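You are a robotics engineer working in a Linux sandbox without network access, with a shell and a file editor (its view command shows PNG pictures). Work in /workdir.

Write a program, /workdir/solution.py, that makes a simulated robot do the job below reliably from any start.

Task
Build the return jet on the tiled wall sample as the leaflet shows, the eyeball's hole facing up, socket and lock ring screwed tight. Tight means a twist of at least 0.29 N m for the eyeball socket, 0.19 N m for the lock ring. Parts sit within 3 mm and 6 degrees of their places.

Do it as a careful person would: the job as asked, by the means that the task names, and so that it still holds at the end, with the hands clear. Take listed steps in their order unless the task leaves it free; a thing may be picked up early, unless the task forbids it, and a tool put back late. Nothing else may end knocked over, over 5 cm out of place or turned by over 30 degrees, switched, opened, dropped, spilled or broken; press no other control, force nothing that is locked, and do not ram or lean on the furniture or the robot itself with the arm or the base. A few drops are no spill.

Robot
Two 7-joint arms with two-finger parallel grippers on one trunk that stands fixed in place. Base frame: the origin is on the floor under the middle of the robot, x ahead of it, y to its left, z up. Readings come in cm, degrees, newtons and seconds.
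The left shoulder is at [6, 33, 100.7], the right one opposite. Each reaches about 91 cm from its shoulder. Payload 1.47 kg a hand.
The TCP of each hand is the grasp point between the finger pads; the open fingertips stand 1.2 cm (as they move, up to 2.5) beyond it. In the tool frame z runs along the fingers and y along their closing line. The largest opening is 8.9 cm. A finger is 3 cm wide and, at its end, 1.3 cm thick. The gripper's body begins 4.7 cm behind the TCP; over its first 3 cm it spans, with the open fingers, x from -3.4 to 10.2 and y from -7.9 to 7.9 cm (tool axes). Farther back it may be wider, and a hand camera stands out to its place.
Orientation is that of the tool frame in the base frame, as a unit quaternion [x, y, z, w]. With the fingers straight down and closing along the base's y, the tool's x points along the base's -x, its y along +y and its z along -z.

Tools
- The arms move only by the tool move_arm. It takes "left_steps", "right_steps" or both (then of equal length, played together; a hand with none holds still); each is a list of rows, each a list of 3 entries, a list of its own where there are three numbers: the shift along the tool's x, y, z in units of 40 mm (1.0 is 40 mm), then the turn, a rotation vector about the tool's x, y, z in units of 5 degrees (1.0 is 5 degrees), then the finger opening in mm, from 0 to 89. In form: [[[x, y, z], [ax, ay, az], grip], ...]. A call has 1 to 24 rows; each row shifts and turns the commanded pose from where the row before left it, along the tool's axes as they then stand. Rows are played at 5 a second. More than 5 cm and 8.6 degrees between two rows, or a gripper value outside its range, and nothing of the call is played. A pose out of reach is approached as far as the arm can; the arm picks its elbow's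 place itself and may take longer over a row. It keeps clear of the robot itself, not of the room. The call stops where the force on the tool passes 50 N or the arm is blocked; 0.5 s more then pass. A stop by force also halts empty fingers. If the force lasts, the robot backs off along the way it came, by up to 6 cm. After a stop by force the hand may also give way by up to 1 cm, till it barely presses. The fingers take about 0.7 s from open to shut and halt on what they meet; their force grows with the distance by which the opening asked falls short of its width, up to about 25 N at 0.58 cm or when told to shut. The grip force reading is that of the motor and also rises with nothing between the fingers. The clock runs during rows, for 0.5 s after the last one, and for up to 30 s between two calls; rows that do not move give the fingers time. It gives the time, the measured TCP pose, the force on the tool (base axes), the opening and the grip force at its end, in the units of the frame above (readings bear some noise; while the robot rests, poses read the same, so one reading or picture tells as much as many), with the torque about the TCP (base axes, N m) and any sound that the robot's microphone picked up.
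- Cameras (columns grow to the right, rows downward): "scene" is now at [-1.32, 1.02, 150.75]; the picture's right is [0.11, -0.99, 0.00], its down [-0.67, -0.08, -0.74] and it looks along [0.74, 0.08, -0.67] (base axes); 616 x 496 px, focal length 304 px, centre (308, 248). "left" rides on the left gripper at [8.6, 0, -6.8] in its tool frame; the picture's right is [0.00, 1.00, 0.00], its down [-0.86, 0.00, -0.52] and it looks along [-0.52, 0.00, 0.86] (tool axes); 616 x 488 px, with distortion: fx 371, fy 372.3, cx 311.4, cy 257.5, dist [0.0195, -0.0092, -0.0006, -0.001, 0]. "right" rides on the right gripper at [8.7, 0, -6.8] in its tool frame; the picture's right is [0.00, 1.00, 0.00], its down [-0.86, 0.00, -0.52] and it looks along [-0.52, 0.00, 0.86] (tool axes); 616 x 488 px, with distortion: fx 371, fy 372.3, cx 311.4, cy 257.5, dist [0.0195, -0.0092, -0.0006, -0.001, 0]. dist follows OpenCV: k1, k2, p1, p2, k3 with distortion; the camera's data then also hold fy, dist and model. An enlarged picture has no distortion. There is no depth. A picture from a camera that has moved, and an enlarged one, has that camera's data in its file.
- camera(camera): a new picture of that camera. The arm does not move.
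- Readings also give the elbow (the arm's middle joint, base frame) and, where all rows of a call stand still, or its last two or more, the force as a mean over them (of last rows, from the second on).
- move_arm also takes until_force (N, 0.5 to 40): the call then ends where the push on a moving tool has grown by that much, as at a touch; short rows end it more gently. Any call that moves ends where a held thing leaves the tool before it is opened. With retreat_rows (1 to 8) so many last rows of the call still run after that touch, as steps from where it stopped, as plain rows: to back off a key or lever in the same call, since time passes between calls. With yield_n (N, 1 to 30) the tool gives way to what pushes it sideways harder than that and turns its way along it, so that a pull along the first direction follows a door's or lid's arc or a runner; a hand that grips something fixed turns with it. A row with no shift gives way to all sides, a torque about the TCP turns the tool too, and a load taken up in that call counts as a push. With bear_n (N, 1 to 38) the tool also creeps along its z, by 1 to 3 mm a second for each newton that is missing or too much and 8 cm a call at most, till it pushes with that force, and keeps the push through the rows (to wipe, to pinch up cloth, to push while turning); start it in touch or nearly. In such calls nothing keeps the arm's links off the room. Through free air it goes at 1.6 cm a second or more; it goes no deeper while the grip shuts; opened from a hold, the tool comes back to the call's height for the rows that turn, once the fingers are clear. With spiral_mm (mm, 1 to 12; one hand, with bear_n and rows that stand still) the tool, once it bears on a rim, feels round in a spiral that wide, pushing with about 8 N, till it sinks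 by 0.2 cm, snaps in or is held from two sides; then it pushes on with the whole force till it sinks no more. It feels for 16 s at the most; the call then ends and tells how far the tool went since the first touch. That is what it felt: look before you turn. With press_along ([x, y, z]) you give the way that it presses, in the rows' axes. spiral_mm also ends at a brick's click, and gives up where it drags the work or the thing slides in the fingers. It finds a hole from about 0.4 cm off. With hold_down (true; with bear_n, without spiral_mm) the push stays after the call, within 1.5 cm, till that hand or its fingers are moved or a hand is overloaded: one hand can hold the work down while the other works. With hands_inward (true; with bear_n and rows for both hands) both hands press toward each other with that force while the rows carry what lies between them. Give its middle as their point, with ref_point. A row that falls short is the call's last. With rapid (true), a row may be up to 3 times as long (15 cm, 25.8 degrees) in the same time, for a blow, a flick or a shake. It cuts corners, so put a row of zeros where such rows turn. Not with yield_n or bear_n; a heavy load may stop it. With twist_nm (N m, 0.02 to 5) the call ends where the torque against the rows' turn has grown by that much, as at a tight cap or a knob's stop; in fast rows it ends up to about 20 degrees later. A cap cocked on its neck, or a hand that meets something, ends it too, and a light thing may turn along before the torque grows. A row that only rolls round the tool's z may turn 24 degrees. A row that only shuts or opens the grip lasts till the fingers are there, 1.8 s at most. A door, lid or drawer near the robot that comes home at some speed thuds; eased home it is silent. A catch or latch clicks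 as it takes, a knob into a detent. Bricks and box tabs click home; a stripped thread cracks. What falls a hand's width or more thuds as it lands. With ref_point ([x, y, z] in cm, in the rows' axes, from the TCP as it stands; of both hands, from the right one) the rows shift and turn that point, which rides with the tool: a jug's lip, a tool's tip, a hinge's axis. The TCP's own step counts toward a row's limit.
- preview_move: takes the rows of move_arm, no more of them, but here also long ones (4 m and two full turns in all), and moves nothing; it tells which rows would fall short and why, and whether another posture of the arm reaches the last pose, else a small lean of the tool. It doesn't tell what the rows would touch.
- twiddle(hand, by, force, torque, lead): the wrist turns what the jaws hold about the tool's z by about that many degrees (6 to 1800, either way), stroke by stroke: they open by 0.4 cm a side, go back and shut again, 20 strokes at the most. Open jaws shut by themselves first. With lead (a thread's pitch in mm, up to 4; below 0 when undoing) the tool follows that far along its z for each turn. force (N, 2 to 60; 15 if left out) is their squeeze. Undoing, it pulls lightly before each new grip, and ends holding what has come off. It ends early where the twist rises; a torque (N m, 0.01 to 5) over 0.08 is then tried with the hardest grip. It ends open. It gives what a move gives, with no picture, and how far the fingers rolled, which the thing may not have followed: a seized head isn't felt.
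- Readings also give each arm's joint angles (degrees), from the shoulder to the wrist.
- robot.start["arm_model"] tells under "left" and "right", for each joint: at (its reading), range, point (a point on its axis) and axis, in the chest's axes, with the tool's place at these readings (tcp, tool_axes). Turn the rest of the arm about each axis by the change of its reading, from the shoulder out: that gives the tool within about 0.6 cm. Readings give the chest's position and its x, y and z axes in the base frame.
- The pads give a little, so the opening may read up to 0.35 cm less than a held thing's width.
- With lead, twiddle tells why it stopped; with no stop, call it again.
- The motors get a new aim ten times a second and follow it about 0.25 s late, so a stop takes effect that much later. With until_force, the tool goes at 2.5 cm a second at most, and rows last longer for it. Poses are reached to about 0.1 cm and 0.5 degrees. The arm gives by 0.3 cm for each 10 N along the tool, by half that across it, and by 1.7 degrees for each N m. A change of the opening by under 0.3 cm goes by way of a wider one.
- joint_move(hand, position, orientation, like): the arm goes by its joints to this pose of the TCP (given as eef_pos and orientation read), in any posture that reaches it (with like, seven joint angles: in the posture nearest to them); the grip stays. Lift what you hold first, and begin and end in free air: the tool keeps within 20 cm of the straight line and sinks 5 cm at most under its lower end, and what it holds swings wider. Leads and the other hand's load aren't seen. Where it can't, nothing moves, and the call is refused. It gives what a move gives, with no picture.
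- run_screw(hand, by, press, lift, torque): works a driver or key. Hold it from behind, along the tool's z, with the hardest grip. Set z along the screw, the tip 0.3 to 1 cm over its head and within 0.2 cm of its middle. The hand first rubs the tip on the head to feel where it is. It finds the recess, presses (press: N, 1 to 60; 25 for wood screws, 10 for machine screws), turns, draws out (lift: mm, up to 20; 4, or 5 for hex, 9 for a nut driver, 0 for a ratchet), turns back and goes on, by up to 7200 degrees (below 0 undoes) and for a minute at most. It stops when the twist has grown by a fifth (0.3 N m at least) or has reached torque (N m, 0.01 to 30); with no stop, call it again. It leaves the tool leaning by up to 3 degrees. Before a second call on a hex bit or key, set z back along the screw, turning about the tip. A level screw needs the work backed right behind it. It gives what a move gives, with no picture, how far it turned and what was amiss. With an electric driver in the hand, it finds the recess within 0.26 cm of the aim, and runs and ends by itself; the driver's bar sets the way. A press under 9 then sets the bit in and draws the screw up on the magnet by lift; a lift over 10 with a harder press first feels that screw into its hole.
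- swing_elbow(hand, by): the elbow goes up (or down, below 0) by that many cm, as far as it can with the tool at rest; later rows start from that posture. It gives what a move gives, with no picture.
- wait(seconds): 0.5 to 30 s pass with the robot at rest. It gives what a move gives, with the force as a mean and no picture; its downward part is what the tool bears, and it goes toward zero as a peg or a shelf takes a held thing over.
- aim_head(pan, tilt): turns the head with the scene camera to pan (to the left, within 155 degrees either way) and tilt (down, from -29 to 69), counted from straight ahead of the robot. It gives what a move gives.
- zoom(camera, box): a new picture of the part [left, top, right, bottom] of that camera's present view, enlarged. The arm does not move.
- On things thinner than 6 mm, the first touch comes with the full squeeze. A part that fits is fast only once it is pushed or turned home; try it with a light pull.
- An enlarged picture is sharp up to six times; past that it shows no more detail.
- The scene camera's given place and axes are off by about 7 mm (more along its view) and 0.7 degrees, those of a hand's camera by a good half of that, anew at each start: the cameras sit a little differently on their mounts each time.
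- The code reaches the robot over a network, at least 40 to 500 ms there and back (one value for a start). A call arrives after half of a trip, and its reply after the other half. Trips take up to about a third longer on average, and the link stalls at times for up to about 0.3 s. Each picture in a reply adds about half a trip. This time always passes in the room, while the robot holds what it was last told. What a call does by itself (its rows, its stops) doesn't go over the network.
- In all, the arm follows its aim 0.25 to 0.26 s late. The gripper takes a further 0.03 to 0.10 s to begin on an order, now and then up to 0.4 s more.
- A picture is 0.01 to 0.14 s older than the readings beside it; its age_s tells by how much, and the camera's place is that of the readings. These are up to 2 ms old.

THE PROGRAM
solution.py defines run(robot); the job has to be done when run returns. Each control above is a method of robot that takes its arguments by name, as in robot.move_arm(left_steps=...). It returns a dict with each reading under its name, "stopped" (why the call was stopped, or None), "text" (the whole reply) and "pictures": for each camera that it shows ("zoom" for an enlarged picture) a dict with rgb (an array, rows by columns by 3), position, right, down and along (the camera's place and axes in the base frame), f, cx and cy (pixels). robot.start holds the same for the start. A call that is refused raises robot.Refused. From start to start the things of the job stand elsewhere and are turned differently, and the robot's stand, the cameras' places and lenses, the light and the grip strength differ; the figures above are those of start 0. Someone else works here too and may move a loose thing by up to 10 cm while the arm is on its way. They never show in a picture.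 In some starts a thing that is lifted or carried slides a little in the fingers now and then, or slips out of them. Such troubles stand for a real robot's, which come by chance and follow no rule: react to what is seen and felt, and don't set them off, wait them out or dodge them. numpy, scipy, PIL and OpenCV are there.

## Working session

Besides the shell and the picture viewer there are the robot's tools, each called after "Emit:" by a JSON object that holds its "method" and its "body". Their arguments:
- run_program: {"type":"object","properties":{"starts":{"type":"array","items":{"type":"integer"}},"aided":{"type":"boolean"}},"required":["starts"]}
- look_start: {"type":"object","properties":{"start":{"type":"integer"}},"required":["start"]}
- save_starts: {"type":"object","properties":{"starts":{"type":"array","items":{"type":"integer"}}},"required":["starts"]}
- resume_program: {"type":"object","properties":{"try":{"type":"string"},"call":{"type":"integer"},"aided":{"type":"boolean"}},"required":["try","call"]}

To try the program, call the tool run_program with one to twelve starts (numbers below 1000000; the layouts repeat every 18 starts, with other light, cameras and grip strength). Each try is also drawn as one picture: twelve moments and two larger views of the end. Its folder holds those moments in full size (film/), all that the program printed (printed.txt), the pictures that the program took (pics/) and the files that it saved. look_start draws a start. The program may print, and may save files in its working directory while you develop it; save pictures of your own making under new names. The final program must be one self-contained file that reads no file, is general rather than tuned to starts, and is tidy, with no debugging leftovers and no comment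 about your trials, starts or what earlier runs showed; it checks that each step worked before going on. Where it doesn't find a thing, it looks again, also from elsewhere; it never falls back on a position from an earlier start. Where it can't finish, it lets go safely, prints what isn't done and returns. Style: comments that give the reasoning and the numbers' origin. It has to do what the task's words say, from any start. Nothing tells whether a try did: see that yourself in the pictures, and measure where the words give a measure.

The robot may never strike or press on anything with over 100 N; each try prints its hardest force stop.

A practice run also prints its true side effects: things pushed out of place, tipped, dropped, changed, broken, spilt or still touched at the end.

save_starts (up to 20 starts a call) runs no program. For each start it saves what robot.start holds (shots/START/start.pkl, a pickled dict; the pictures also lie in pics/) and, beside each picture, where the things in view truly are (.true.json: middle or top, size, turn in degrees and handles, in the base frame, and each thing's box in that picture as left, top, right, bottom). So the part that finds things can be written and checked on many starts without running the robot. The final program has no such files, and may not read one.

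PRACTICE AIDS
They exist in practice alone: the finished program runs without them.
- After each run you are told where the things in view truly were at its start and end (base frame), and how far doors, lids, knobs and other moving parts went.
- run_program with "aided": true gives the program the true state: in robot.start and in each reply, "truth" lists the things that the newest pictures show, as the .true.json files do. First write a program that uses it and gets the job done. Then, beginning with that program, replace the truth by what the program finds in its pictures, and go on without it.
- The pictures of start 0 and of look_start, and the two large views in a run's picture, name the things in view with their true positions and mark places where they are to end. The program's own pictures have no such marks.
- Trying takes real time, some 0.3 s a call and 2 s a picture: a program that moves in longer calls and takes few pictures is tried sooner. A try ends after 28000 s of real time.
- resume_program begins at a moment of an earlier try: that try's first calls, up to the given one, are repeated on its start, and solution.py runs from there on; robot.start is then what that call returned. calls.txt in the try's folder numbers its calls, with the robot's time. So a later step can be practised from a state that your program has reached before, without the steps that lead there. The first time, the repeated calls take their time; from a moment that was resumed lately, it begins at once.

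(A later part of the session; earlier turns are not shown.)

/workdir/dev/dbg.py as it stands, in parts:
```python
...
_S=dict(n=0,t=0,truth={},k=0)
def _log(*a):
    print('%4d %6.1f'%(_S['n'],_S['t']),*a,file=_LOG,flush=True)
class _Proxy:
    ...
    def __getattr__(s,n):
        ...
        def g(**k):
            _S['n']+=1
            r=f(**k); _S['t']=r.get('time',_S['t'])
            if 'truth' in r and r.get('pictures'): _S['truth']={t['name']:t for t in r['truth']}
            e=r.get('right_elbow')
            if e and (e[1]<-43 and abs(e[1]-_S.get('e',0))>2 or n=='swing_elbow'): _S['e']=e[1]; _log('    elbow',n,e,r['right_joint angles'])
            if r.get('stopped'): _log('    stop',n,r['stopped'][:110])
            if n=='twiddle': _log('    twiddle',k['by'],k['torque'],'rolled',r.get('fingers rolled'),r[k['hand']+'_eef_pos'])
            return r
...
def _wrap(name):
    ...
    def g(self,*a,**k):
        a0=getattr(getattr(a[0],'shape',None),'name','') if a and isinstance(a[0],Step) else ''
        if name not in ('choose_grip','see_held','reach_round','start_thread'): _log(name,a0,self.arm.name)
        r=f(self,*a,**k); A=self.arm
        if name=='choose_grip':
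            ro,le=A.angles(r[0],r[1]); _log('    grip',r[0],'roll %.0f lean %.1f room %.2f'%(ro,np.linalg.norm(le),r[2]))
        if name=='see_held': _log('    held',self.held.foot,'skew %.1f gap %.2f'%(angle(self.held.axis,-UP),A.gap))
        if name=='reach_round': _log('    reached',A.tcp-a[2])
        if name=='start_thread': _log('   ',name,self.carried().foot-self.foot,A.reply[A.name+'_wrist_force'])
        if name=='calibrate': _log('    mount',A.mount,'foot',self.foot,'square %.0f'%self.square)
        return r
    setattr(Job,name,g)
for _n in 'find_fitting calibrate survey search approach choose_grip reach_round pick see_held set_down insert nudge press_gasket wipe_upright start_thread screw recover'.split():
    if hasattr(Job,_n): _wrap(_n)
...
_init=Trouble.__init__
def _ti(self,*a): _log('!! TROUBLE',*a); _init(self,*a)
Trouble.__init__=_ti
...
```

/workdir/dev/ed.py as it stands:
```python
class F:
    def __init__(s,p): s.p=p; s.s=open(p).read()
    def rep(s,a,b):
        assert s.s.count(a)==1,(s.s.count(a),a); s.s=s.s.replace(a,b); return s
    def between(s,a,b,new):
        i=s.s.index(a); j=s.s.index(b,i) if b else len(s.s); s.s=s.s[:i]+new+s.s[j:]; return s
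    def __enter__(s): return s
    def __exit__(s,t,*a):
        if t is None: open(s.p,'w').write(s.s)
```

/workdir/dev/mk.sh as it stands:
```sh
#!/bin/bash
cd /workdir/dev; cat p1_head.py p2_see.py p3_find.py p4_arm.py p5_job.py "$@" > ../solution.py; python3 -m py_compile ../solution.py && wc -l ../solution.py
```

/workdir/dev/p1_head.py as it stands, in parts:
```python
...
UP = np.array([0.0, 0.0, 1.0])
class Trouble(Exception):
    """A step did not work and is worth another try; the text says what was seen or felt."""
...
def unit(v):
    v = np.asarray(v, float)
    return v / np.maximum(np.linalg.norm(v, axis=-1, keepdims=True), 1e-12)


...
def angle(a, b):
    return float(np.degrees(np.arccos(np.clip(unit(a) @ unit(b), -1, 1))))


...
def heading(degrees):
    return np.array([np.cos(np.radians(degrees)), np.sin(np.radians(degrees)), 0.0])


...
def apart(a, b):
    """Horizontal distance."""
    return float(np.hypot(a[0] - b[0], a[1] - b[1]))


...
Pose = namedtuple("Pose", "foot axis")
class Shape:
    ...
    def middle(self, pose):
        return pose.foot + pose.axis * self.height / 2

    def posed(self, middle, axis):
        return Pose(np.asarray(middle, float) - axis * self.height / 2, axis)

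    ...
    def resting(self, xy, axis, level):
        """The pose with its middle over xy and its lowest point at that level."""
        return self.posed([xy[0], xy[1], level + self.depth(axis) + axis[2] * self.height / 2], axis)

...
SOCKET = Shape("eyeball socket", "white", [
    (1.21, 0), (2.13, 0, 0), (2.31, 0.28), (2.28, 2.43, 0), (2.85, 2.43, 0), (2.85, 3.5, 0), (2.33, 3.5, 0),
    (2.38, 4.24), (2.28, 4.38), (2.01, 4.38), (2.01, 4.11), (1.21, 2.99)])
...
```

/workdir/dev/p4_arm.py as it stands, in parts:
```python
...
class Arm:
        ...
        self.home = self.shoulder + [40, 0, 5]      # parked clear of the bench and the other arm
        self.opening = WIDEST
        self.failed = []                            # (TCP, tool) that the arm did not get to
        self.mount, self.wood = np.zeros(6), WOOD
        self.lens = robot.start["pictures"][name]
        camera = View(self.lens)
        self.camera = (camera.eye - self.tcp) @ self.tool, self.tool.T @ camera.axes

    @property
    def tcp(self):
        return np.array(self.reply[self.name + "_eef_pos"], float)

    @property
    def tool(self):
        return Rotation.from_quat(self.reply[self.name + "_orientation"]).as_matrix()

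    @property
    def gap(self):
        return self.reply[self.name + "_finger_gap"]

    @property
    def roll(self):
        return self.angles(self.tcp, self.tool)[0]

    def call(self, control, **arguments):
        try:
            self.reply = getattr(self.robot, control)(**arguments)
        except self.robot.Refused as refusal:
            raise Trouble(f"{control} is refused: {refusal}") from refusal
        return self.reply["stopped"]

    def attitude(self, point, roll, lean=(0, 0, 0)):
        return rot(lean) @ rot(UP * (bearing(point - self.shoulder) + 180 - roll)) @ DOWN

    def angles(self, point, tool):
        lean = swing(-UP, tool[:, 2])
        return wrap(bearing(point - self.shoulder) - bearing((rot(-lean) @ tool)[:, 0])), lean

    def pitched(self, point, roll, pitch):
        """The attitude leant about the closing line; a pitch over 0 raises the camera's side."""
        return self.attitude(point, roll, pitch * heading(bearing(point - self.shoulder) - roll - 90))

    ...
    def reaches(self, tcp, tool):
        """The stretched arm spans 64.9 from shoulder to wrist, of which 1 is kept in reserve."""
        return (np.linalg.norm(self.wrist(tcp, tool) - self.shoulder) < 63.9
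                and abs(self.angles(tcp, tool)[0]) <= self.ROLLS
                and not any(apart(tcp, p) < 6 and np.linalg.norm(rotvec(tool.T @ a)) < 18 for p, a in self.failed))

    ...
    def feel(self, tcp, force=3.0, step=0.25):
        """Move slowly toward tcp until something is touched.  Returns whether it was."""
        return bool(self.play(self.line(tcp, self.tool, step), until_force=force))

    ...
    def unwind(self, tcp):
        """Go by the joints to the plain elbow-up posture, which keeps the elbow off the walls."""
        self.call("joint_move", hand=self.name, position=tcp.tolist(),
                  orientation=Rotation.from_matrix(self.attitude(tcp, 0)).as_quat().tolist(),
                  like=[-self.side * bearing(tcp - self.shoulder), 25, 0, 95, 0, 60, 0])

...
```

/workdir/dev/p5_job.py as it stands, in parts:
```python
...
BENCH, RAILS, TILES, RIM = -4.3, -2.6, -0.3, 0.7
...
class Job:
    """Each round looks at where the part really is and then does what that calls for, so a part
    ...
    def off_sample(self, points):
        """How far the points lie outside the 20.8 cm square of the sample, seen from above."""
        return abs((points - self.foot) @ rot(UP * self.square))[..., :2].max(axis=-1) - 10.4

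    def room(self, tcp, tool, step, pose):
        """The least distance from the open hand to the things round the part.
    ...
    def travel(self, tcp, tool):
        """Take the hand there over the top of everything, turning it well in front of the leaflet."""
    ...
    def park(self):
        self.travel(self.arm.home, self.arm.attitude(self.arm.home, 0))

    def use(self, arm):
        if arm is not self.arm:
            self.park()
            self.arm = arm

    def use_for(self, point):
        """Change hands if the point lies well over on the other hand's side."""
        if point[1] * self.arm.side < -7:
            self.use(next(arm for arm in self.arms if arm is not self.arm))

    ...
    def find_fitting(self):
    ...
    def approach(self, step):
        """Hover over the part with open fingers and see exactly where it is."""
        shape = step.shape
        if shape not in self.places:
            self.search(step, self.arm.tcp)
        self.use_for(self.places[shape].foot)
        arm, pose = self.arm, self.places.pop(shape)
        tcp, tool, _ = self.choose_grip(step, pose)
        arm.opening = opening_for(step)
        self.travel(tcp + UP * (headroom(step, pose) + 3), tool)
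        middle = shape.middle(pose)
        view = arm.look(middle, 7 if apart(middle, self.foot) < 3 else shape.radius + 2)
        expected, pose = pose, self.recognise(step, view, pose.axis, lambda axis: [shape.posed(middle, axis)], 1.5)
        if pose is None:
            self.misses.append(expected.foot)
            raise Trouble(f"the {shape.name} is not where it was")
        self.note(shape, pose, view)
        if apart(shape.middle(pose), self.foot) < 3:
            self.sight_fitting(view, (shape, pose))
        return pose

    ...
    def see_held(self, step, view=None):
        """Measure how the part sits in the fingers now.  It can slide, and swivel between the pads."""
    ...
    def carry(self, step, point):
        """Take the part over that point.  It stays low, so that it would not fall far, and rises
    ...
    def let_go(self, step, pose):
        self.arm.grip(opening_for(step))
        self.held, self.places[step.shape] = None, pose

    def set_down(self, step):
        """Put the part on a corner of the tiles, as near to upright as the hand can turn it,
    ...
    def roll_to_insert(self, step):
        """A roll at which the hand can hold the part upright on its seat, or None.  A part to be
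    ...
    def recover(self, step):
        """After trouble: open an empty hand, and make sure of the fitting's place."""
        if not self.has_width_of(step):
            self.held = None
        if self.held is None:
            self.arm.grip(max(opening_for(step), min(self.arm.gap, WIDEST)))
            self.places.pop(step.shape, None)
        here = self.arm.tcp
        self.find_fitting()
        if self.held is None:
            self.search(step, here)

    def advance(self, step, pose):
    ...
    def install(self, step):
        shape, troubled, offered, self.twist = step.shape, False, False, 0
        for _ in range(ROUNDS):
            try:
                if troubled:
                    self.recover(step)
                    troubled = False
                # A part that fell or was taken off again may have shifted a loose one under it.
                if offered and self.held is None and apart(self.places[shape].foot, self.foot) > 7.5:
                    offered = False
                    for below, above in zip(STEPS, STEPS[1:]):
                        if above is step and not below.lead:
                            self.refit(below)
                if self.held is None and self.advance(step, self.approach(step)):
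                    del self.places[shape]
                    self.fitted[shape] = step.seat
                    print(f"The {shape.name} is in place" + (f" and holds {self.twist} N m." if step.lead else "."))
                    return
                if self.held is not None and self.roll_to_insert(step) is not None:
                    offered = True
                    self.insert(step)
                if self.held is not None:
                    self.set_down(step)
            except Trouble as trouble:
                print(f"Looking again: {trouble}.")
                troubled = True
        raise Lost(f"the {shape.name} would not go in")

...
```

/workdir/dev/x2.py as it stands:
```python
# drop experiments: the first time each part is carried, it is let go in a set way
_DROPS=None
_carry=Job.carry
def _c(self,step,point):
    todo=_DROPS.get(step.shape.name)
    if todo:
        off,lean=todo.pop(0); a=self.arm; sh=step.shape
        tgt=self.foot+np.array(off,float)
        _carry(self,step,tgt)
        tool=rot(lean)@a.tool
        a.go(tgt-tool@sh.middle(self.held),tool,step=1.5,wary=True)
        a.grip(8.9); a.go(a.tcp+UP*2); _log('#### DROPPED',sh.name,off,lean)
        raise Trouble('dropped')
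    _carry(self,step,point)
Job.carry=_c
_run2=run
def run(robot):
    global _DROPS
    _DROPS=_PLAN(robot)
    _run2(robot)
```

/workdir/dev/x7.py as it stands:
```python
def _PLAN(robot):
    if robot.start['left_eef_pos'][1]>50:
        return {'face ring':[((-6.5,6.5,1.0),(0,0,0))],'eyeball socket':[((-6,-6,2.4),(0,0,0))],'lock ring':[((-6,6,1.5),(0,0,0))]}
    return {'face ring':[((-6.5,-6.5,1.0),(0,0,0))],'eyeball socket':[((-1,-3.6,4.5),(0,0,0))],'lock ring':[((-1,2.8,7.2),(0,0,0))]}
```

```bash
cd /workdir/dev; cat > e10.py <<'EOF'
from ed import F
with F('p4_arm.py') as f:
    f.rep('''    def call(self, control, **arguments):''','''    @property
    def twisted(self):
        """In the plain posture the upper arm's and forearm's rolls are near 0 and the wrist is bent down."""
        upper, _, fore, wrist = self.reply[self.name + "_joint angles"][2:6]
        return abs(upper) > 70 or abs(fore) > 100 or wrist < 0

    def call(self, control, **arguments):''')
with F('p5_job.py') as f:
    f.rep('''    def use(self, arm):
''','''    def straighten(self):
        """A hand leant far can leave the arm twisted, so that straight moves fall short or swing the
        elbow into the wall.  The way back is by the joints, with 20 cm of free air round the hand."""
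        arm = self.arm
        point = self.foot + [-9, 16 * arm.side, 20]
        with suppress(Trouble):
            self.travel(point, arm.attitude(point, *arm.angles(arm.tcp, arm.tool)))
        if np.linalg.norm(arm.tcp - point) > 8:
            with suppress(Short):
                self.park()
            point = arm.home
        with suppress(Trouble):
            arm.unwind(point)

    def use(self, arm):
''')
    f.rep('''            try:
                if troubled:
                    self.recover(step)
''','''            try:
                if troubled:
                    self.recover(step)
''')
    f.rep('''        here = self.arm.tcp
        self.find_fitting()
''','''        here = self.arm.tcp
        if self.arm.twisted:
            self.straighten()
        self.find_fitting()
''')
    f.rep('''        self.use_for(self.places[shape].foot)
''','''        self.use_for(self.places[shape].foot)
        if self.arm.twisted:
            self.straighten()
''')
with F('dbg.py') as f:
    f.rep("'find_fitting calibrate","'straighten find_fitting calibrate")
    f.rep("def _ti(self,*a): _log('!! TROUBLE',*a)","def _ti(self,*a): _log('!! TROUBLE',*a,_S.get('j'))")
    f.rep("            e=r.get('right_elbow')\n","            e=r.get('right_elbow')\n            if e: _S['j']=(r['left_joint angles'],r['right_joint angles'])\n")
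    f.rep("_log(name,a0,self.arm.name)","_log(name,a0,self.arm.name,np.round(self.arm.reply[self.arm.name+'_joint angles']) if name in ('approach','straighten','find_fitting') else '')")
EOF
python3 e10.py; ./mk.sh dbg.py x2.py x7.py
```

```text
1532 ../solution.py
```

Emit:
{"method": "run_program", "body": {"starts": [500002,67,36,53], "aided": true}}

```text
start 500002: the program ran to its end; ended at 557 s after 278 calls; force stops 0; side effects: jet socket on the floor; picture: runs/040_start500002/film.png
truly, at the start (base frame, cm): rubber gasket middle [60.6, 21.2, 75.9], turned -100.0 degrees; face ring middle [75.6, 27.7, 74.5], turned -85.0 degrees; jet eyeball middle [68.6, -17.7, 75.4], turned -114.0 degrees; eyeball socket middle [57.9, -17.6, 76.2], turned -100.0 degrees; lock ring middle [73.6, -25.8, 75.1], turned -83.0 degrees; gasket rest middle [60.6, 21.2, 74.8], turned -100.0 degrees; tiled wall sample middle [65.5, 0.0, 76.5], turned -90.0 degrees
truly, at the end (base frame, cm): rubber gasket middle [65.6, 0.1, 78.5], turned -117.0 degrees; face ring middle [65.6, 0.0, 79.2], turned -109.0 degrees; jet eyeball middle [68.6, -17.7, 75.4], turned -114.0 degrees; eyeball socket middle [23.0, -25.7, 2.7], turned -115.0 degrees; lock ring middle [73.6, -25.8, 75.1], turned -83.0 degrees; gasket rest middle [60.6, 21.2, 74.8], turned -100.0 degrees
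The rubber gasket is in place.
Looking again: dropped.
The rubber gasket is in place.
The face ring is in place.
Looking again: dropped.
The face ring is in place.
Looking again: a move stopped in row 2 (right hand): the held thing left the tool.
Looking again: the eyeball socket is not where it was.
Giving up: the eyeball socket is out of reach.
Not done: the eyeball socket.
Not done: the jet eyeball.
Not done: the lock ring.

start 67: the program ran to its end; ended at 953 s after 440 calls; force stops 0; side effects: none; picture: runs/040_start67/film.png
truly, at the start (base frame, cm): rubber gasket middle [63.4, 20.0, 75.9], turned -94.0 degrees; face ring middle [75.8, 26.5, 74.5], turned -102.0 degrees; jet eyeball middle [70.1, -25.7, 75.4], turned -100.0 degrees; eyeball socket middle [54.0, -18.4, 76.2], turned -108.0 degrees; lock ring middle [80.2, -20.6, 75.1], turned -88.0 degrees; gasket rest middle [63.4, 20.0, 74.8], turned -94.0 degrees; tiled wall sample middle [65.5, 0.0, 76.5], turned -90.0 degrees
truly, at the end (base frame, cm): rubber gasket middle [65.4, 0.0, 78.5], turned -110.0 degrees; face ring middle [65.5, 0.0, 79.2], turned -125.0 degrees; jet eyeball middle [65.4, 0.0, 81.9], turned -73.0 degrees; eyeball socket middle [65.4, 0.0, 79.6], turned -118.0 degrees; lock ring middle [65.4, 0.0, 82.0], turned 84.0 degrees; gasket rest middle [63.4, 20.0, 74.8], turned -94.0 degrees
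The rubber gasket is in place.
Looking again: dropped.
The rubber gasket is in place.
The face ring is in place.
Looking again: dropped.
The face ring is in place.
Looking again: the eyeball socket is not where it was.
Looking again: a move stopped in row 1 (right hand): the held thing left the tool.
The eyeball socket is in place and holds 0.45 N m.
The jet eyeball is in place.
Looking again: dropped.
Looking again: the left hand does not get to [58.2  6.8 95.3].
Looking again: the left hand does not get to [58.3 -7.  91.7].
The lock ring is in place and holds 0.34 N m.
The eyeball's hole faces up, 0.3 degrees off.

start 36: the program ran to its end; ended at 814 s after 434 calls; force stops 0; side effects: none; picture: runs/040_start36/film.png
truly, at the start (base frame, cm): rubber gasket middle [61.4, 23.7, 75.9], turned -72.0 degrees; face ring middle [82.7, 23.5, 74.5], turned -96.0 degrees; jet eyeball middle [66.1, -15.9, 75.4], turned -114.0 degrees; eyeball socket middle [62.7, -24.5, 76.2], turned -103.0 degrees; lock ring middle [74.3, -15.3, 75.1], turned -94.0 degrees; tiled wall sample middle [65.5, 0.0, 76.5], turned -90.0 degrees; gasket rest middle [61.4, 23.7, 74.8], turned -72.0 degrees
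truly, at the end (base frame, cm): rubber gasket middle [65.5, 0.1, 78.5], turned -91.0 degrees; face ring middle [65.5, 0.0, 79.2], turned -120.0 degrees; jet eyeball middle [65.5, 0.0, 81.9], turned -107.0 degrees; eyeball socket middle [65.5, 0.0, 79.6], turned 95.0 degrees; lock ring middle [57.7, 8.2, 79.2], turned 119.0 degrees; gasket rest middle [61.4, 23.7, 74.8], turned -72.0 degrees
The rubber gasket is in place.
Looking again: dropped.
The rubber gasket is in place.
The face ring is in place.
Looking again: dropped.
The face ring is in place.
The eyeball socket is in place and holds 0.45 N m.
The jet eyeball is in place.
Looking again: dropped.
The jet eyeball is in place.
Looking again: the left hand does not get to [58.4  6.8 95.3].
Looking again: the left hand does not get to [65.5  0.  96.3].
Looking again: the left hand does not get to [65.5  0.  96.3].
Looking again: the left hand does not get to [65.5  0.  96.3].
Looking again: the left hand does not get to [65.5  0.  96.3].
Looking again: the left hand does not get to [65.5  0.  96.3].
Looking again: the left hand does not get to [65.5  0.  96.3].
Looking again: the left hand does not get to [65.5  0.  96.3].
Looking again: the left hand does not get to [65.5  0.  96.3].
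Looking again: the left hand does not get to [65.5  0.  96.3].
Looking again: the left hand does not get to [65.5  0.  96.3].
Looking again: the left hand does not get to [65.5  0.  96.3].
Looking again: the left hand does not get to [65.5  0.  96.3].
Looking again: the left hand does not get to [65.5  0.  96.3].
Looking again: the left hand does not get to [65.5  0.  96.3].
Giving up: the lock ring would not go in.
Not done: the lock ring.

start 53: the program ran to its end; ended at 809 s after 375 calls; force stops 0; side effects: none; picture: runs/040_start53/film.png
truly, at the start (base frame, cm): rubber gasket middle [61.4, 23.4, 75.9], turned -95.0 degrees; face ring middle [74.7, 21.4, 74.5], turned -110.0 degrees; jet eyeball middle [67.3, -17.4, 75.4], turned -107.0 degrees; eyeball socket middle [53.7, -21.9, 76.2], turned -96.0 degrees; lock ring middle [71.4, -28.2, 75.1], turned -106.0 degrees; tiled wall sample middle [65.5, 0.0, 76.5], turned -90.0 degrees; gasket rest middle [61.4, 23.4, 74.8], turned -95.0 degrees
truly, at the end (base frame, cm): rubber gasket middle [65.5, 0.1, 78.5], turned -113.0 degrees; face ring middle [65.4, 0.0, 79.2], turned -136.0 degrees; jet eyeball middle [65.5, 0.0, 81.9], turned -95.0 degrees; eyeball socket middle [65.5, 0.0, 79.6], turned -49.0 degrees; lock ring middle [65.5, 0.0, 82.0], turned -52.0 degrees; gasket rest middle [61.4, 23.4, 74.8], turned -95.0 degrees
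The rubber gasket is in place.
Looking again: the face ring is not where it was.
Looking again: a move stopped in row 2 (left hand): the force on the tool changed by as much as was asked.
The face ring is in place.
Looking again: dropped.
The face ring is in place.
Looking again: the right hand does not get to [63.5 -8.1 86.1].
The eyeball socket is in place and holds 0.45 N m.
The jet eyeball is in place.
Looking again: dropped.
The jet eyeball is in place.
Looking again: the left hand does not get to [58.3  6.6 95.3].
Looking again: the left hand does not get to [58.6 -7.3 92.7].
The lock ring is in place and holds 0.34 N m.
The eyeball's hole faces up, 0.4 degrees off.
```

```bash
cd /workdir/runs; awk '/DROPPED lock/{f=1} f' 040_start36/log.txt | grep -E "TROUBLE|straighten|find_fit|approach|set_down|grip" | cut -c1-230 | head -14; echo; awk '/DROPPED lock/{f=1} f' 040_start67/log.txt | grep -E "TROUBLE|straighten|find_fit|approach|set_down|grip|held" | cut -c1-230 | head -34; echo; awk '/DROPPED eyeball s/{f=1} f' 040_start500002/log.txt | grep -v -E "low |elbow"| cut -c1-200 | head -50
```

```text
 280  607.7 !! TROUBLE dropped ([11.3, -15.0, -9.8, 117.3, -3.0, 77.8, 2.4], [21.2, 51.5, 20.1, 55.6, -16.3, 75.0, -73.3])
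 281  608.7 find_fitting  right [ 21.  52.  20.  56. -16.  75. -73.]
 288  617.0 approach jet eyeball right [ 24.   8.  11. 112.  -3.  28.   2.]
 288  617.0     grip [65.58  0.02 83.87] roll 0 lean 0.0 room -0.13
 291  622.7 approach lock ring right [25. 50.  7. 57. -6. 74.  2.]
 293  632.5     grip [61.4   8.91 81.43] roll 1 lean 70.0 room 1.24
 296  639.1     grip [61.39  8.99 81.34] roll 2 lean 70.0 room 1.41
 302  649.5 set_down lock ring left 
 310  662.9 !! TROUBLE the left hand does not get to [58.4  6.8 95.3] ([175.4, -28.2, -125.0, 127.8, 61.0, -53.1, -175.2], [4.7, -15.3, -3.8, 117.9, -1.3, 77.3, 1.7])
 310  662.9 straighten  left [ 175.  -28. -125.  128.   61.  -53. -175.]
 313  665.3 !! TROUBLE joint_move is refused: it found no way there; nothing moved ([146.8, -4.0, -111.2, 144.9, 50.7, -34.3, -151.7], [4.7, -15.4, -3.8, 117.9, -1.3, 77.3, 1.7])
 313  665.3 find_fitting  left [ 147.   -4. -111.  145.   51.  -34. -152.]
 317  672.5 !! TROUBLE the left hand does not get to [65.5  0.  96.3] ([175.2, -64.8, -91.3, 70.5, 89.9, -76.8, -170.3], [4.7, -15.3, -3.8, 117.9, -1.3, 77.3, 1.7])
 317  672.5 straighten  left [ 175.  -65.  -91.   70.   90.  -77. -170.]

 342  719.0 !! TROUBLE dropped ([11.0, -15.4, -9.7, 117.9, -2.4, 77.4, 2.2], [43.0, 32.1, -10.0, 96.0, -24.0, 29.6, 32.4])
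 343  719.9 find_fitting  right [ 43.  32. -10.  96. -24.  30.  32.]
 350  725.0 approach lock ring right [ 27.   8.   8. 112.  -2.  28.   1.]
 352  734.9     grip [59.78  8.81 81.4 ] roll 1 lean 70.0 room 1.75
 355  741.8     grip [59.73  8.96 81.32] roll 2 lean 70.0 room 1.68
 363  752.4     held [-0.64 -0.06  1.58] skew 110.9 gap 5.68
 363  752.4 set_down lock ring left 
 366  754.9     held [-1.12 -0.09  1.52] skew 108.0 gap 5.66
 371  763.3 !! TROUBLE the left hand does not get to [58.2  6.8 95.3] ([176.0, -25.0, -125.5, 126.3, 67.5, -47.8, -175.3], [7.4, -15.6, -6.4, 118.1, -1.7, 77.4, 1.3])
 371  763.3 straighten  left [ 176.  -25. -126.  126.   68.  -48. -175.]
 374  765.5 !! TROUBLE joint_move is refused: it found no way there; nothing moved ([148.7, 1.6, -115.4, 144.6, 50.5, -25.2, -144.8], [7.4, -15.6, -6.4, 118.1, -1.7, 77.4, 1.3])
 374  765.5 find_fitting  left [ 149.    2. -115.  145.   50.  -25. -145.]
 377  772.1 set_down lock ring left 
 379  774.4     held [-1.08 -0.11  1.55] skew 107.9 gap 5.66
 383  782.9 !! TROUBLE the left hand does not get to [58.3 -7.  91.7] ([84.4, 65.6, -65.1, 65.5, 8.8, 75.2, -81.8], [7.4, -15.6, -6.4, 118.1, -1.7, 77.4, 1.3])
 383  782.9 find_fitting  left [ 84.  66. -65.  66.   9.  75. -82.]
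 386  788.2 set_down lock ring left 
 388  790.6     held [-1.07 -0.16  1.61] skew 107.9 gap 5.66
 392  802.1 approach lock ring left [ 59.  46. -56. 109.  93.  74.  51.]
 392  802.1     grip [58.66  6.85 80.47] roll -20 lean 0.0 room 1.22
 396  809.9     grip [58.83  7.07 80.47] roll -10 lean 0.0 room 1.74
 402  819.8     held [-0.05 -0.1   2.53] skew 0.9 gap 5.65
 406  827.7     held [0.07 0.04 2.56] skew 0.8 gap 5.65
 411  832.7     held [0.18 0.05 2.5 ] skew 0.1 gap 5.65
 415  845.3 approach lock ring left [  35.   54.  -11.   59.   11.   70. -155.]
 415  845.3     grip [65.48  0.09 83.87] roll 60 lean 1.9 room 0.72
 431  938.8 approach lock ring left [  22.   52.   12.   63.  -10.   67. -119.]
 431  938.8     grip [65.41  0.11 83.4 ] roll 100 lean 0.0 room 0.74

 155  253.6 #### DROPPED eyeball socket (-1, -3.6, 4.5) (0, 0, 0)
 155  253.6 !! TROUBLE dropped ([8.3, -15.9, -7.0, 118.4, -2.1, 77.0, 2.0], [22.0, 41.8, 7.2, 72.8, -5.2, 65.6, 2.2])
 155  253.6 recover eyeball socket right 
 156  254.5 find_fitting  right [22. 42.  7. 73. -5. 66.  2.]
 159  258.4       fit wall fitting n1 0.74 mid [65.51  0.03 78.66] foot z 78.31 tilt 0.0 
 159  258.4 search eyeball socket right 
 159  258.4 survey  right 
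 164  261.1 survey  right 
 168  279.4       fit eyeball socket n1 0.91 mid [ 60.62 -21.07  76.16] foot z 73.97 tilt 0.2 TRUE [60.7, -21.1, 76.2] z[74.0, 78.4] tilt 0
 168  279.4       fit eyeball socket n1 0.51 mid [ 60.62 -21.43  75.91] foot z 78.09 tilt 175.5 TRUE [60.7, -21.1, 76.2] z[74.0, 78.4] tilt 0
 168  279.4 === install face ring
 168  279.4 approach face ring right [ 22.   1.  13. 120.   0.  26.  -0.]
 168  279.4     grip [65.51  0.03 80.16] roll -0 lean 0.0 room -0.07
 171  284.4       fit face ring n1 0.89 mid [65.56  0.01 79.2 ] foot z 78.69 tilt 0.2 TRUE [65.6, 0.0, 79.2] z[78.7, 79.8] tilt 0
 171  284.4       fit face ring n1 0.81 mid [65.54  0.01 78.93] foot z 79.44 tilt 178.9 TRUE [65.6, 0.0, 79.2] z[78.7, 79.8] tilt 0
 171  284.4       fit wall fitting n1 0.68 mid [65.55  0.01 78.66] foot z 78.31 tilt 0.0 
 171  284.4 approach eyeball socket right [24. 51.  8. 63. -6. 67.  3.]
 171  284.4     grip [ 60.61 -21.04  78.67] roll 0 lean 0.0 room 3.55
 175  290.8       fit eyeball socket n1 0.94 mid [ 60.71 -21.13  76.21] foot z 74.02 tilt 0.2 TRUE [60.7, -21.1, 76.2] z[74.0, 78.4] tilt 0
 175  290.8       fit eyeball socket n1 0.54 mid [ 60.57 -21.15  76.32] foot z 78.51 tilt 179.6 TRUE [60.7, -21.1, 76.2] z[74.0, 78.4] tilt 0
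 175  290.8 pick eyeball socket right 
 175  290.8     grip [ 60.69 -21.13  78.67] roll -0 lean 0.0 room 3.65
 179  298.4     reached [-0.05  0.1   0.04]
 181  303.1     stop move_arm stopped in row 2 (right hand): the held thing left the tool; the commanded pose is now the measured one
 181  303.1 !! TROUBLE a move stopped in row 2 (right hand): the held thing left the tool ([8.3, -15.9, -7.0, 118.4, -2.1, 77.0, 2.0], [9.7, 25.2, 3.1, 105.3, -1.7, 49.6, 1.2])
 181  303.1     letgo [ -4.9  -21.06   0.96]
 182  304.5 recover eyeball socket right 
 183  305.4 find_fitting  right [ 10.  25.   3. 105.  -2.  50.   1.]
 187  309.2       fit wall fitting n1 0.74 mid [65.54  0.02 78.66] foot z 78.31 tilt 0.0 
 187  309.2 search eyeball socket right 
 187  309.2 survey  right 
 191  312.8       fit eyeball socket n1 0.91 mid [ 53.75 -28.67  76.41] foot z 78.60 tilt 179.9 TRUE [53.7, -28.8, 76.2] z[74.0, 78.4] tilt 180
 191  312.8 approach eyeball socket right [ 12. -16.   2. 138.   1.  26.  -1.]
 191  312.8     grip [ 52.5  -28.78  77.59] roll 0 lean 70.0 room 1.98
 194  318.8       fit eyeball socket n1 0.96 mid [ 53.66 -28.79  76.28] foot z 78.47 tilt 179.7 TRUE [53.7, -28.8, 76.2] z[74.0, 78.4] tilt 180
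 194  318.8 pick eyeball socket right 
 194  318.8     grip [ 52.41 -28.91  77.47] roll 0 lean 70.0 room 1.83
 198  327.4     reached [0.05 0.12 0.01]
 201  332.3       fit eyeball socket n1 0.91 mid [ 53.75 -28.66  82.07] foot z 84.26 tilt 179.5 TRUE [53.8, -28.6, 82.0] z[79.8, 84.2] tilt 180
 201  332.3     held [1.32 0.07 0.8 ] skew 110.3 gap 5.65
 201  332.3 set_down eyeball socket right 
 205  338.5       fit eyeball socket n1 0.91 mid [58.79 -6.61 83.27] foot z 85.35 tilt 161.6 TRUE [58.9, -6.6, 83.2] z[79.9, 86.6] tilt 161
 205  338.5     held [1.28 0.01 0.82] skew 110.2 gap 5.65
 210  352.6     stop move_arm stopped in row 12 (right hand): the force on the tool changed by as much as was asked; the commanded pose now 
 210  352.6     letgo [-5.66 -3.77  0.57]
 211  353.7 approach eyeball socket right [-37.  53.  64. 120.  48.   5.  64.]
 211  353.7     grip [58.8  -6.67 82.67] roll 136 lean 0.0 room 2.26
 215  359.4 !! TROUBLE the eyeball socket is not where it was ([8.3, -15.9, -7.0, 118.4, -2.1, 77.0, 2.0], [6.3, 30.2, 24.7, 94.3, -14.4, 58.7, 145.2])
 215  359.4 recover eyeball socket right 
 216  367.3 find_fitting  right [  6.  30.  25.  94. -14.  59. 145.]
```

```bash
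cd /workdir/dev; cat > e11.py <<'EOF'
from ed import F
with F('p5_job.py') as f:
    f.between("    def straighten(self):","    def use(self, arm):",
'''    def straighten(self):
        """A hand leant far can leave the arm twisted, so that straight moves fall short or swing the
        elbow into the wall.  Near the shoulder, with the hand upright, the joints find the way back;
        the first place is over the bench, for the sake of a part in the hand."""
        arm = self.arm
        for point in (self.foot + [-11, 26 * arm.side, 22], arm.home):
            with suppress(Short):
                self.travel(point, arm.attitude(point, 0))
            if np.linalg.norm(arm.tcp - point) < 8:
                with suppress(Trouble):
                    arm.unwind(point)
                    return

''')
    f.between("    def set_down(self, step):","    def roll_to_insert(self, step):",
'''    def set_down(self, step):
        """Put the part on a corner of the tiles, as near to upright as the hand can turn it, to take it
        again more squarely.  If it would topple and roll away, it is laid on its side instead."""
        arm, shape, ways = self.arm, step.shape, []
        corners = [self.foot + 9.5 * heading(self.square + 45 + 90 * k) + UP * TILES for k in range(4)]
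        corners = sorted(corners, key=lambda corner: apart(corner, arm.shoulder))[:2]
        self.carry(step, corners[0])
        self.see_held(step)
        # At this slant its middle is over the edge of its foot; 5 degrees are kept in hand.
        steepest = np.degrees(np.arctan2(shape.section[1, 0], shape.height / 2)) - 5
        for (rank, corner), roll, pitch in product(enumerate(corners), range(-150, 151, 15), range(-70, 71, 5)):
            tool = arm.pitched(corner, roll, pitch)
            axis = tool @ self.held.axis
            cost = slant = angle(axis, UP)
            if slant < steepest:
                # Let go at a slant, the part tips over its lowest edge; it is to land on the spot.
                tipping = shape.radius * (1 - axis[2]) + shape.height / 2 * np.hypot(*axis[:2])
                pose, end = shape.resting(corner + unit(axis * [1, 1, 0]) * tipping, axis, corner[2]), Pose(corner, UP)
            else:
                pose = end = shape.resting(corner, axis, corner[2])
                cost = 90 + abs(slant - 90)
            cost += 5 * rank + 0.02 * abs(roll - arm.roll)
            ways.append((cost, pose.foot - tool @ self.held.foot, tool, pose, end))
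        for _, tcp, tool, pose, end in sorted(ways, key=lambda way: way[0]):
            if (self.off_sample(pose.foot + unit(pose.axis * [1, 1, 0]) * shape.radius * pose.axis[2]) < -0.3
                    and arm.reaches(tcp, tool) and self.room(tcp, tool, step, pose) > 0.8):
                self.travel(tcp + UP * 2.5, tool)
                arm.feel(tcp - UP * 0.8)
                self.let_go(step, end)
                return
        raise Trouble(f"there is no room to put the {shape.name} down")

''')
EOF
python3 e11.py; cat > x10.py <<'EOF'
# the socket is taken as if it were upside down (tests laying it on its side); the lock ring is dropped so that it lands upside down
def _PLAN(robot): return {'lock ring':[((-1,2.8 if robot.start['left_eef_pos'][0]>40 else -2.8,7.2),(0,0,0))]}
_pick=Job.pick; _once=set()
def _p(self,step,pose):
    if step.shape is SOCKET and 's' not in _once:
        _once.add('s'); pose=SOCKET.posed(SOCKET.middle(pose),-pose.axis); _log('#### FAKE INVERSION')
        sh=Job.see_held; Job.see_held=lambda *a:None
        try: _pick(self,step,pose); self.set_down(step)
        finally: Job.see_held=sh
        p=self.places[SOCKET]; self.places[SOCKET]=SOCKET.posed(SOCKET.middle(p),-p.axis)
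        return
    _pick(self,step,pose)
Job.pick=_p
EOF
./mk.sh dbg.py x2.py x10.py
```

```text
1547 ../solution.py
```

Emit:
{"method": "run_program", "body": {"starts": [500002,67,36,53], "aided": true}}

```text
start 500002: the program ran to its end; ended at 730 s after 326 calls; force stops 0; side effects: none; picture: runs/041_start500002/film.png
truly, at the start (base frame, cm): rubber gasket middle [60.6, 21.2, 75.9], turned -100.0 degrees; face ring middle [75.6, 27.7, 74.5], turned -85.0 degrees; jet eyeball middle [68.6, -17.7, 75.4], turned -114.0 degrees; eyeball socket middle [57.9, -17.6, 76.2], turned -100.0 degrees; lock ring middle [73.6, -25.8, 75.1], turned -83.0 degrees; gasket rest middle [60.6, 21.2, 74.8], turned -100.0 degrees; tiled wall sample middle [65.5, 0.0, 76.5], turned -90.0 degrees
truly, at the end (base frame, cm): rubber gasket middle [65.5, -0.1, 78.5], turned -115.0 degrees; face ring middle [65.5, -0.1, 79.2], turned -110.0 degrees; jet eyeball middle [65.5, 0.0, 81.9], turned -97.0 degrees; eyeball socket middle [65.5, 0.0, 79.6], turned 38.0 degrees; lock ring middle [65.5, 0.0, 82.0], turned -160.0 degrees; gasket rest middle [60.6, 21.3, 74.8], turned -100.0 degrees
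The rubber gasket is in place.
The face ring is in place.
Looking again: the eyeball socket is not where it was.
The eyeball socket is in place and holds 0.45 N m.
The jet eyeball is in place.
Looking again: dropped.
The jet eyeball is in place.
The lock ring is in place and holds 0.34 N m.
The eyeball's hole faces up, 0.2 degrees off.

start 67: the program ran to its end; ended at 793 s after 476 calls; force stops 0; side effects: none; picture: runs/041_start67/film.png
truly, at the start (base frame, cm): rubber gasket middle [63.4, 20.0, 75.9], turned -94.0 degrees; face ring middle [75.8, 26.5, 74.5], turned -102.0 degrees; jet eyeball middle [70.1, -25.7, 75.4], turned -100.0 degrees; eyeball socket middle [54.0, -18.4, 76.2], turned -108.0 degrees; lock ring middle [80.2, -20.6, 75.1], turned -88.0 degrees; gasket rest middle [63.4, 20.0, 74.8], turned -94.0 degrees; tiled wall sample middle [65.5, 0.0, 76.5], turned -90.0 degrees
truly, at the end (base frame, cm): rubber gasket middle [65.5, -0.2, 78.5], turned -110.0 degrees; face ring middle [65.4, -0.1, 79.2], turned -125.0 degrees; jet eyeball middle [65.5, 0.0, 81.9], turned -75.0 degrees; eyeball socket middle [65.5, 0.0, 79.6], turned 82.0 degrees; lock ring middle [54.8, 12.5, 76.8], turned 92.0 degrees; gasket rest middle [63.4, 20.0, 74.8], turned -94.0 degrees
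The rubber gasket is in place.
The face ring is in place.
Looking again: the eyeball socket is not seen in the hand.
Looking again: a move stopped in row 1 (right hand): the held thing left the tool.
Looking again: a move stopped in row 3 (right hand): the held thing left the tool.
The eyeball socket is in place and holds 0.45 N m.
The jet eyeball is in place.
Looking again: dropped.
Looking again: the left hand does not get to [58.3  6.7 95.4].
Looking again: the left hand does not get to [65.5 -0.  96.3].
Looking again: the left hand does not get to [65.5 -0.  96.3].
Looking again: the left hand does not get to [65.5 -0.  96.3].
Looking again: the left hand does not get to [65.5 -0.  96.3].
Looking again: the left hand does not get to [65.5 -0.  96.3].
Looking again: the left hand does not get to [65.5 -0.  96.3].
Looking again: the left hand does not get to [65.5 -0.  96.3].
Looking again: the left hand does not get to [65.5 -0.  96.3].
Looking again: the left hand does not get to [65.5 -0.  96.3].
Looking again: the left hand does not get to [65.5 -0.  96.3].
Looking again: the left hand does not get to [65.5 -0.  96.3].
Looking again: the left hand does not get to [65.5 -0.  96.3].
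Looking again: the left hand does not get to [65.5 -0.  96.3].
Looking again: the left hand does not get to [65.5 -0.  96.3].
Giving up: the lock ring would not go in.
Not done: the lock ring.

start 36: the program ran to its end; ended at 801 s after 336 calls; force stops 0; side effects: none; picture: runs/041_start36/film.png
truly, at the start (base frame, cm): rubber gasket middle [61.4, 23.7, 75.9], turned -72.0 degrees; face ring middle [82.7, 23.5, 74.5], turned -96.0 degrees; jet eyeball middle [66.1, -15.9, 75.4], turned -114.0 degrees; eyeball socket middle [62.7, -24.5, 76.2], turned -103.0 degrees; lock ring middle [74.3, -15.3, 75.1], turned -94.0 degrees; tiled wall sample middle [65.5, 0.0, 76.5], turned -90.0 degrees; gasket rest middle [61.4, 23.7, 74.8], turned -72.0 degrees
truly, at the end (base frame, cm): rubber gasket middle [65.4, 0.0, 78.5], turned -91.0 degrees; face ring middle [65.5, 0.0, 79.2], turned -117.0 degrees; jet eyeball middle [65.5, -0.1, 82.0], turned -102.0 degrees; eyeball socket middle [65.5, -0.1, 79.6], turned 41.0 degrees; lock ring middle [65.5, -0.1, 82.0], turned 49.0 degrees; gasket rest middle [61.4, 23.7, 74.8], turned -72.0 degrees
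The rubber gasket is in place.
The face ring is in place.
Looking again: the eyeball socket is not where it was.
The eyeball socket is in place and holds 0.45 N m.
The jet eyeball is in place.
Looking again: dropped.
The jet eyeball is in place.
The lock ring is in place and holds 0.34 N m.
The eyeball's hole faces up, 1.6 degrees off.

start 53: the program ran to its end; ended at 690 s after 312 calls; force stops 0; side effects: none; picture: runs/041_start53/film.png
truly, at the start (base frame, cm): rubber gasket middle [61.4, 23.4, 75.9], turned -95.0 degrees; face ring middle [74.7, 21.4, 74.5], turned -110.0 degrees; jet eyeball middle [67.3, -17.4, 75.4], turned -107.0 degrees; eyeball socket middle [53.7, -21.9, 76.2], turned -96.0 degrees; lock ring middle [71.4, -28.2, 75.1], turned -106.0 degrees; tiled wall sample middle [65.5, 0.0, 76.5], turned -90.0 degrees; gasket rest middle [61.4, 23.4, 74.8], turned -95.0 degrees
truly, at the end (base frame, cm): rubber gasket middle [65.6, 0.0, 78.5], turned -113.0 degrees; face ring middle [65.5, -0.1, 79.2], turned -130.0 degrees; jet eyeball middle [65.5, 0.0, 81.9], turned -97.0 degrees; eyeball socket middle [65.5, 0.0, 79.6], turned 38.0 degrees; lock ring middle [65.5, 0.0, 82.0], turned -36.0 degrees; gasket rest middle [61.4, 23.4, 74.8], turned -95.0 degrees
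The rubber gasket is in place.
The face ring is in place.
The eyeball socket is in place and holds 0.45 N m.
The jet eyeball is in place.
Looking again: dropped.
The jet eyeball is in place.
The lock ring is in place and holds 0.34 N m.
The eyeball's hole faces up, 0.1 degrees off.
```

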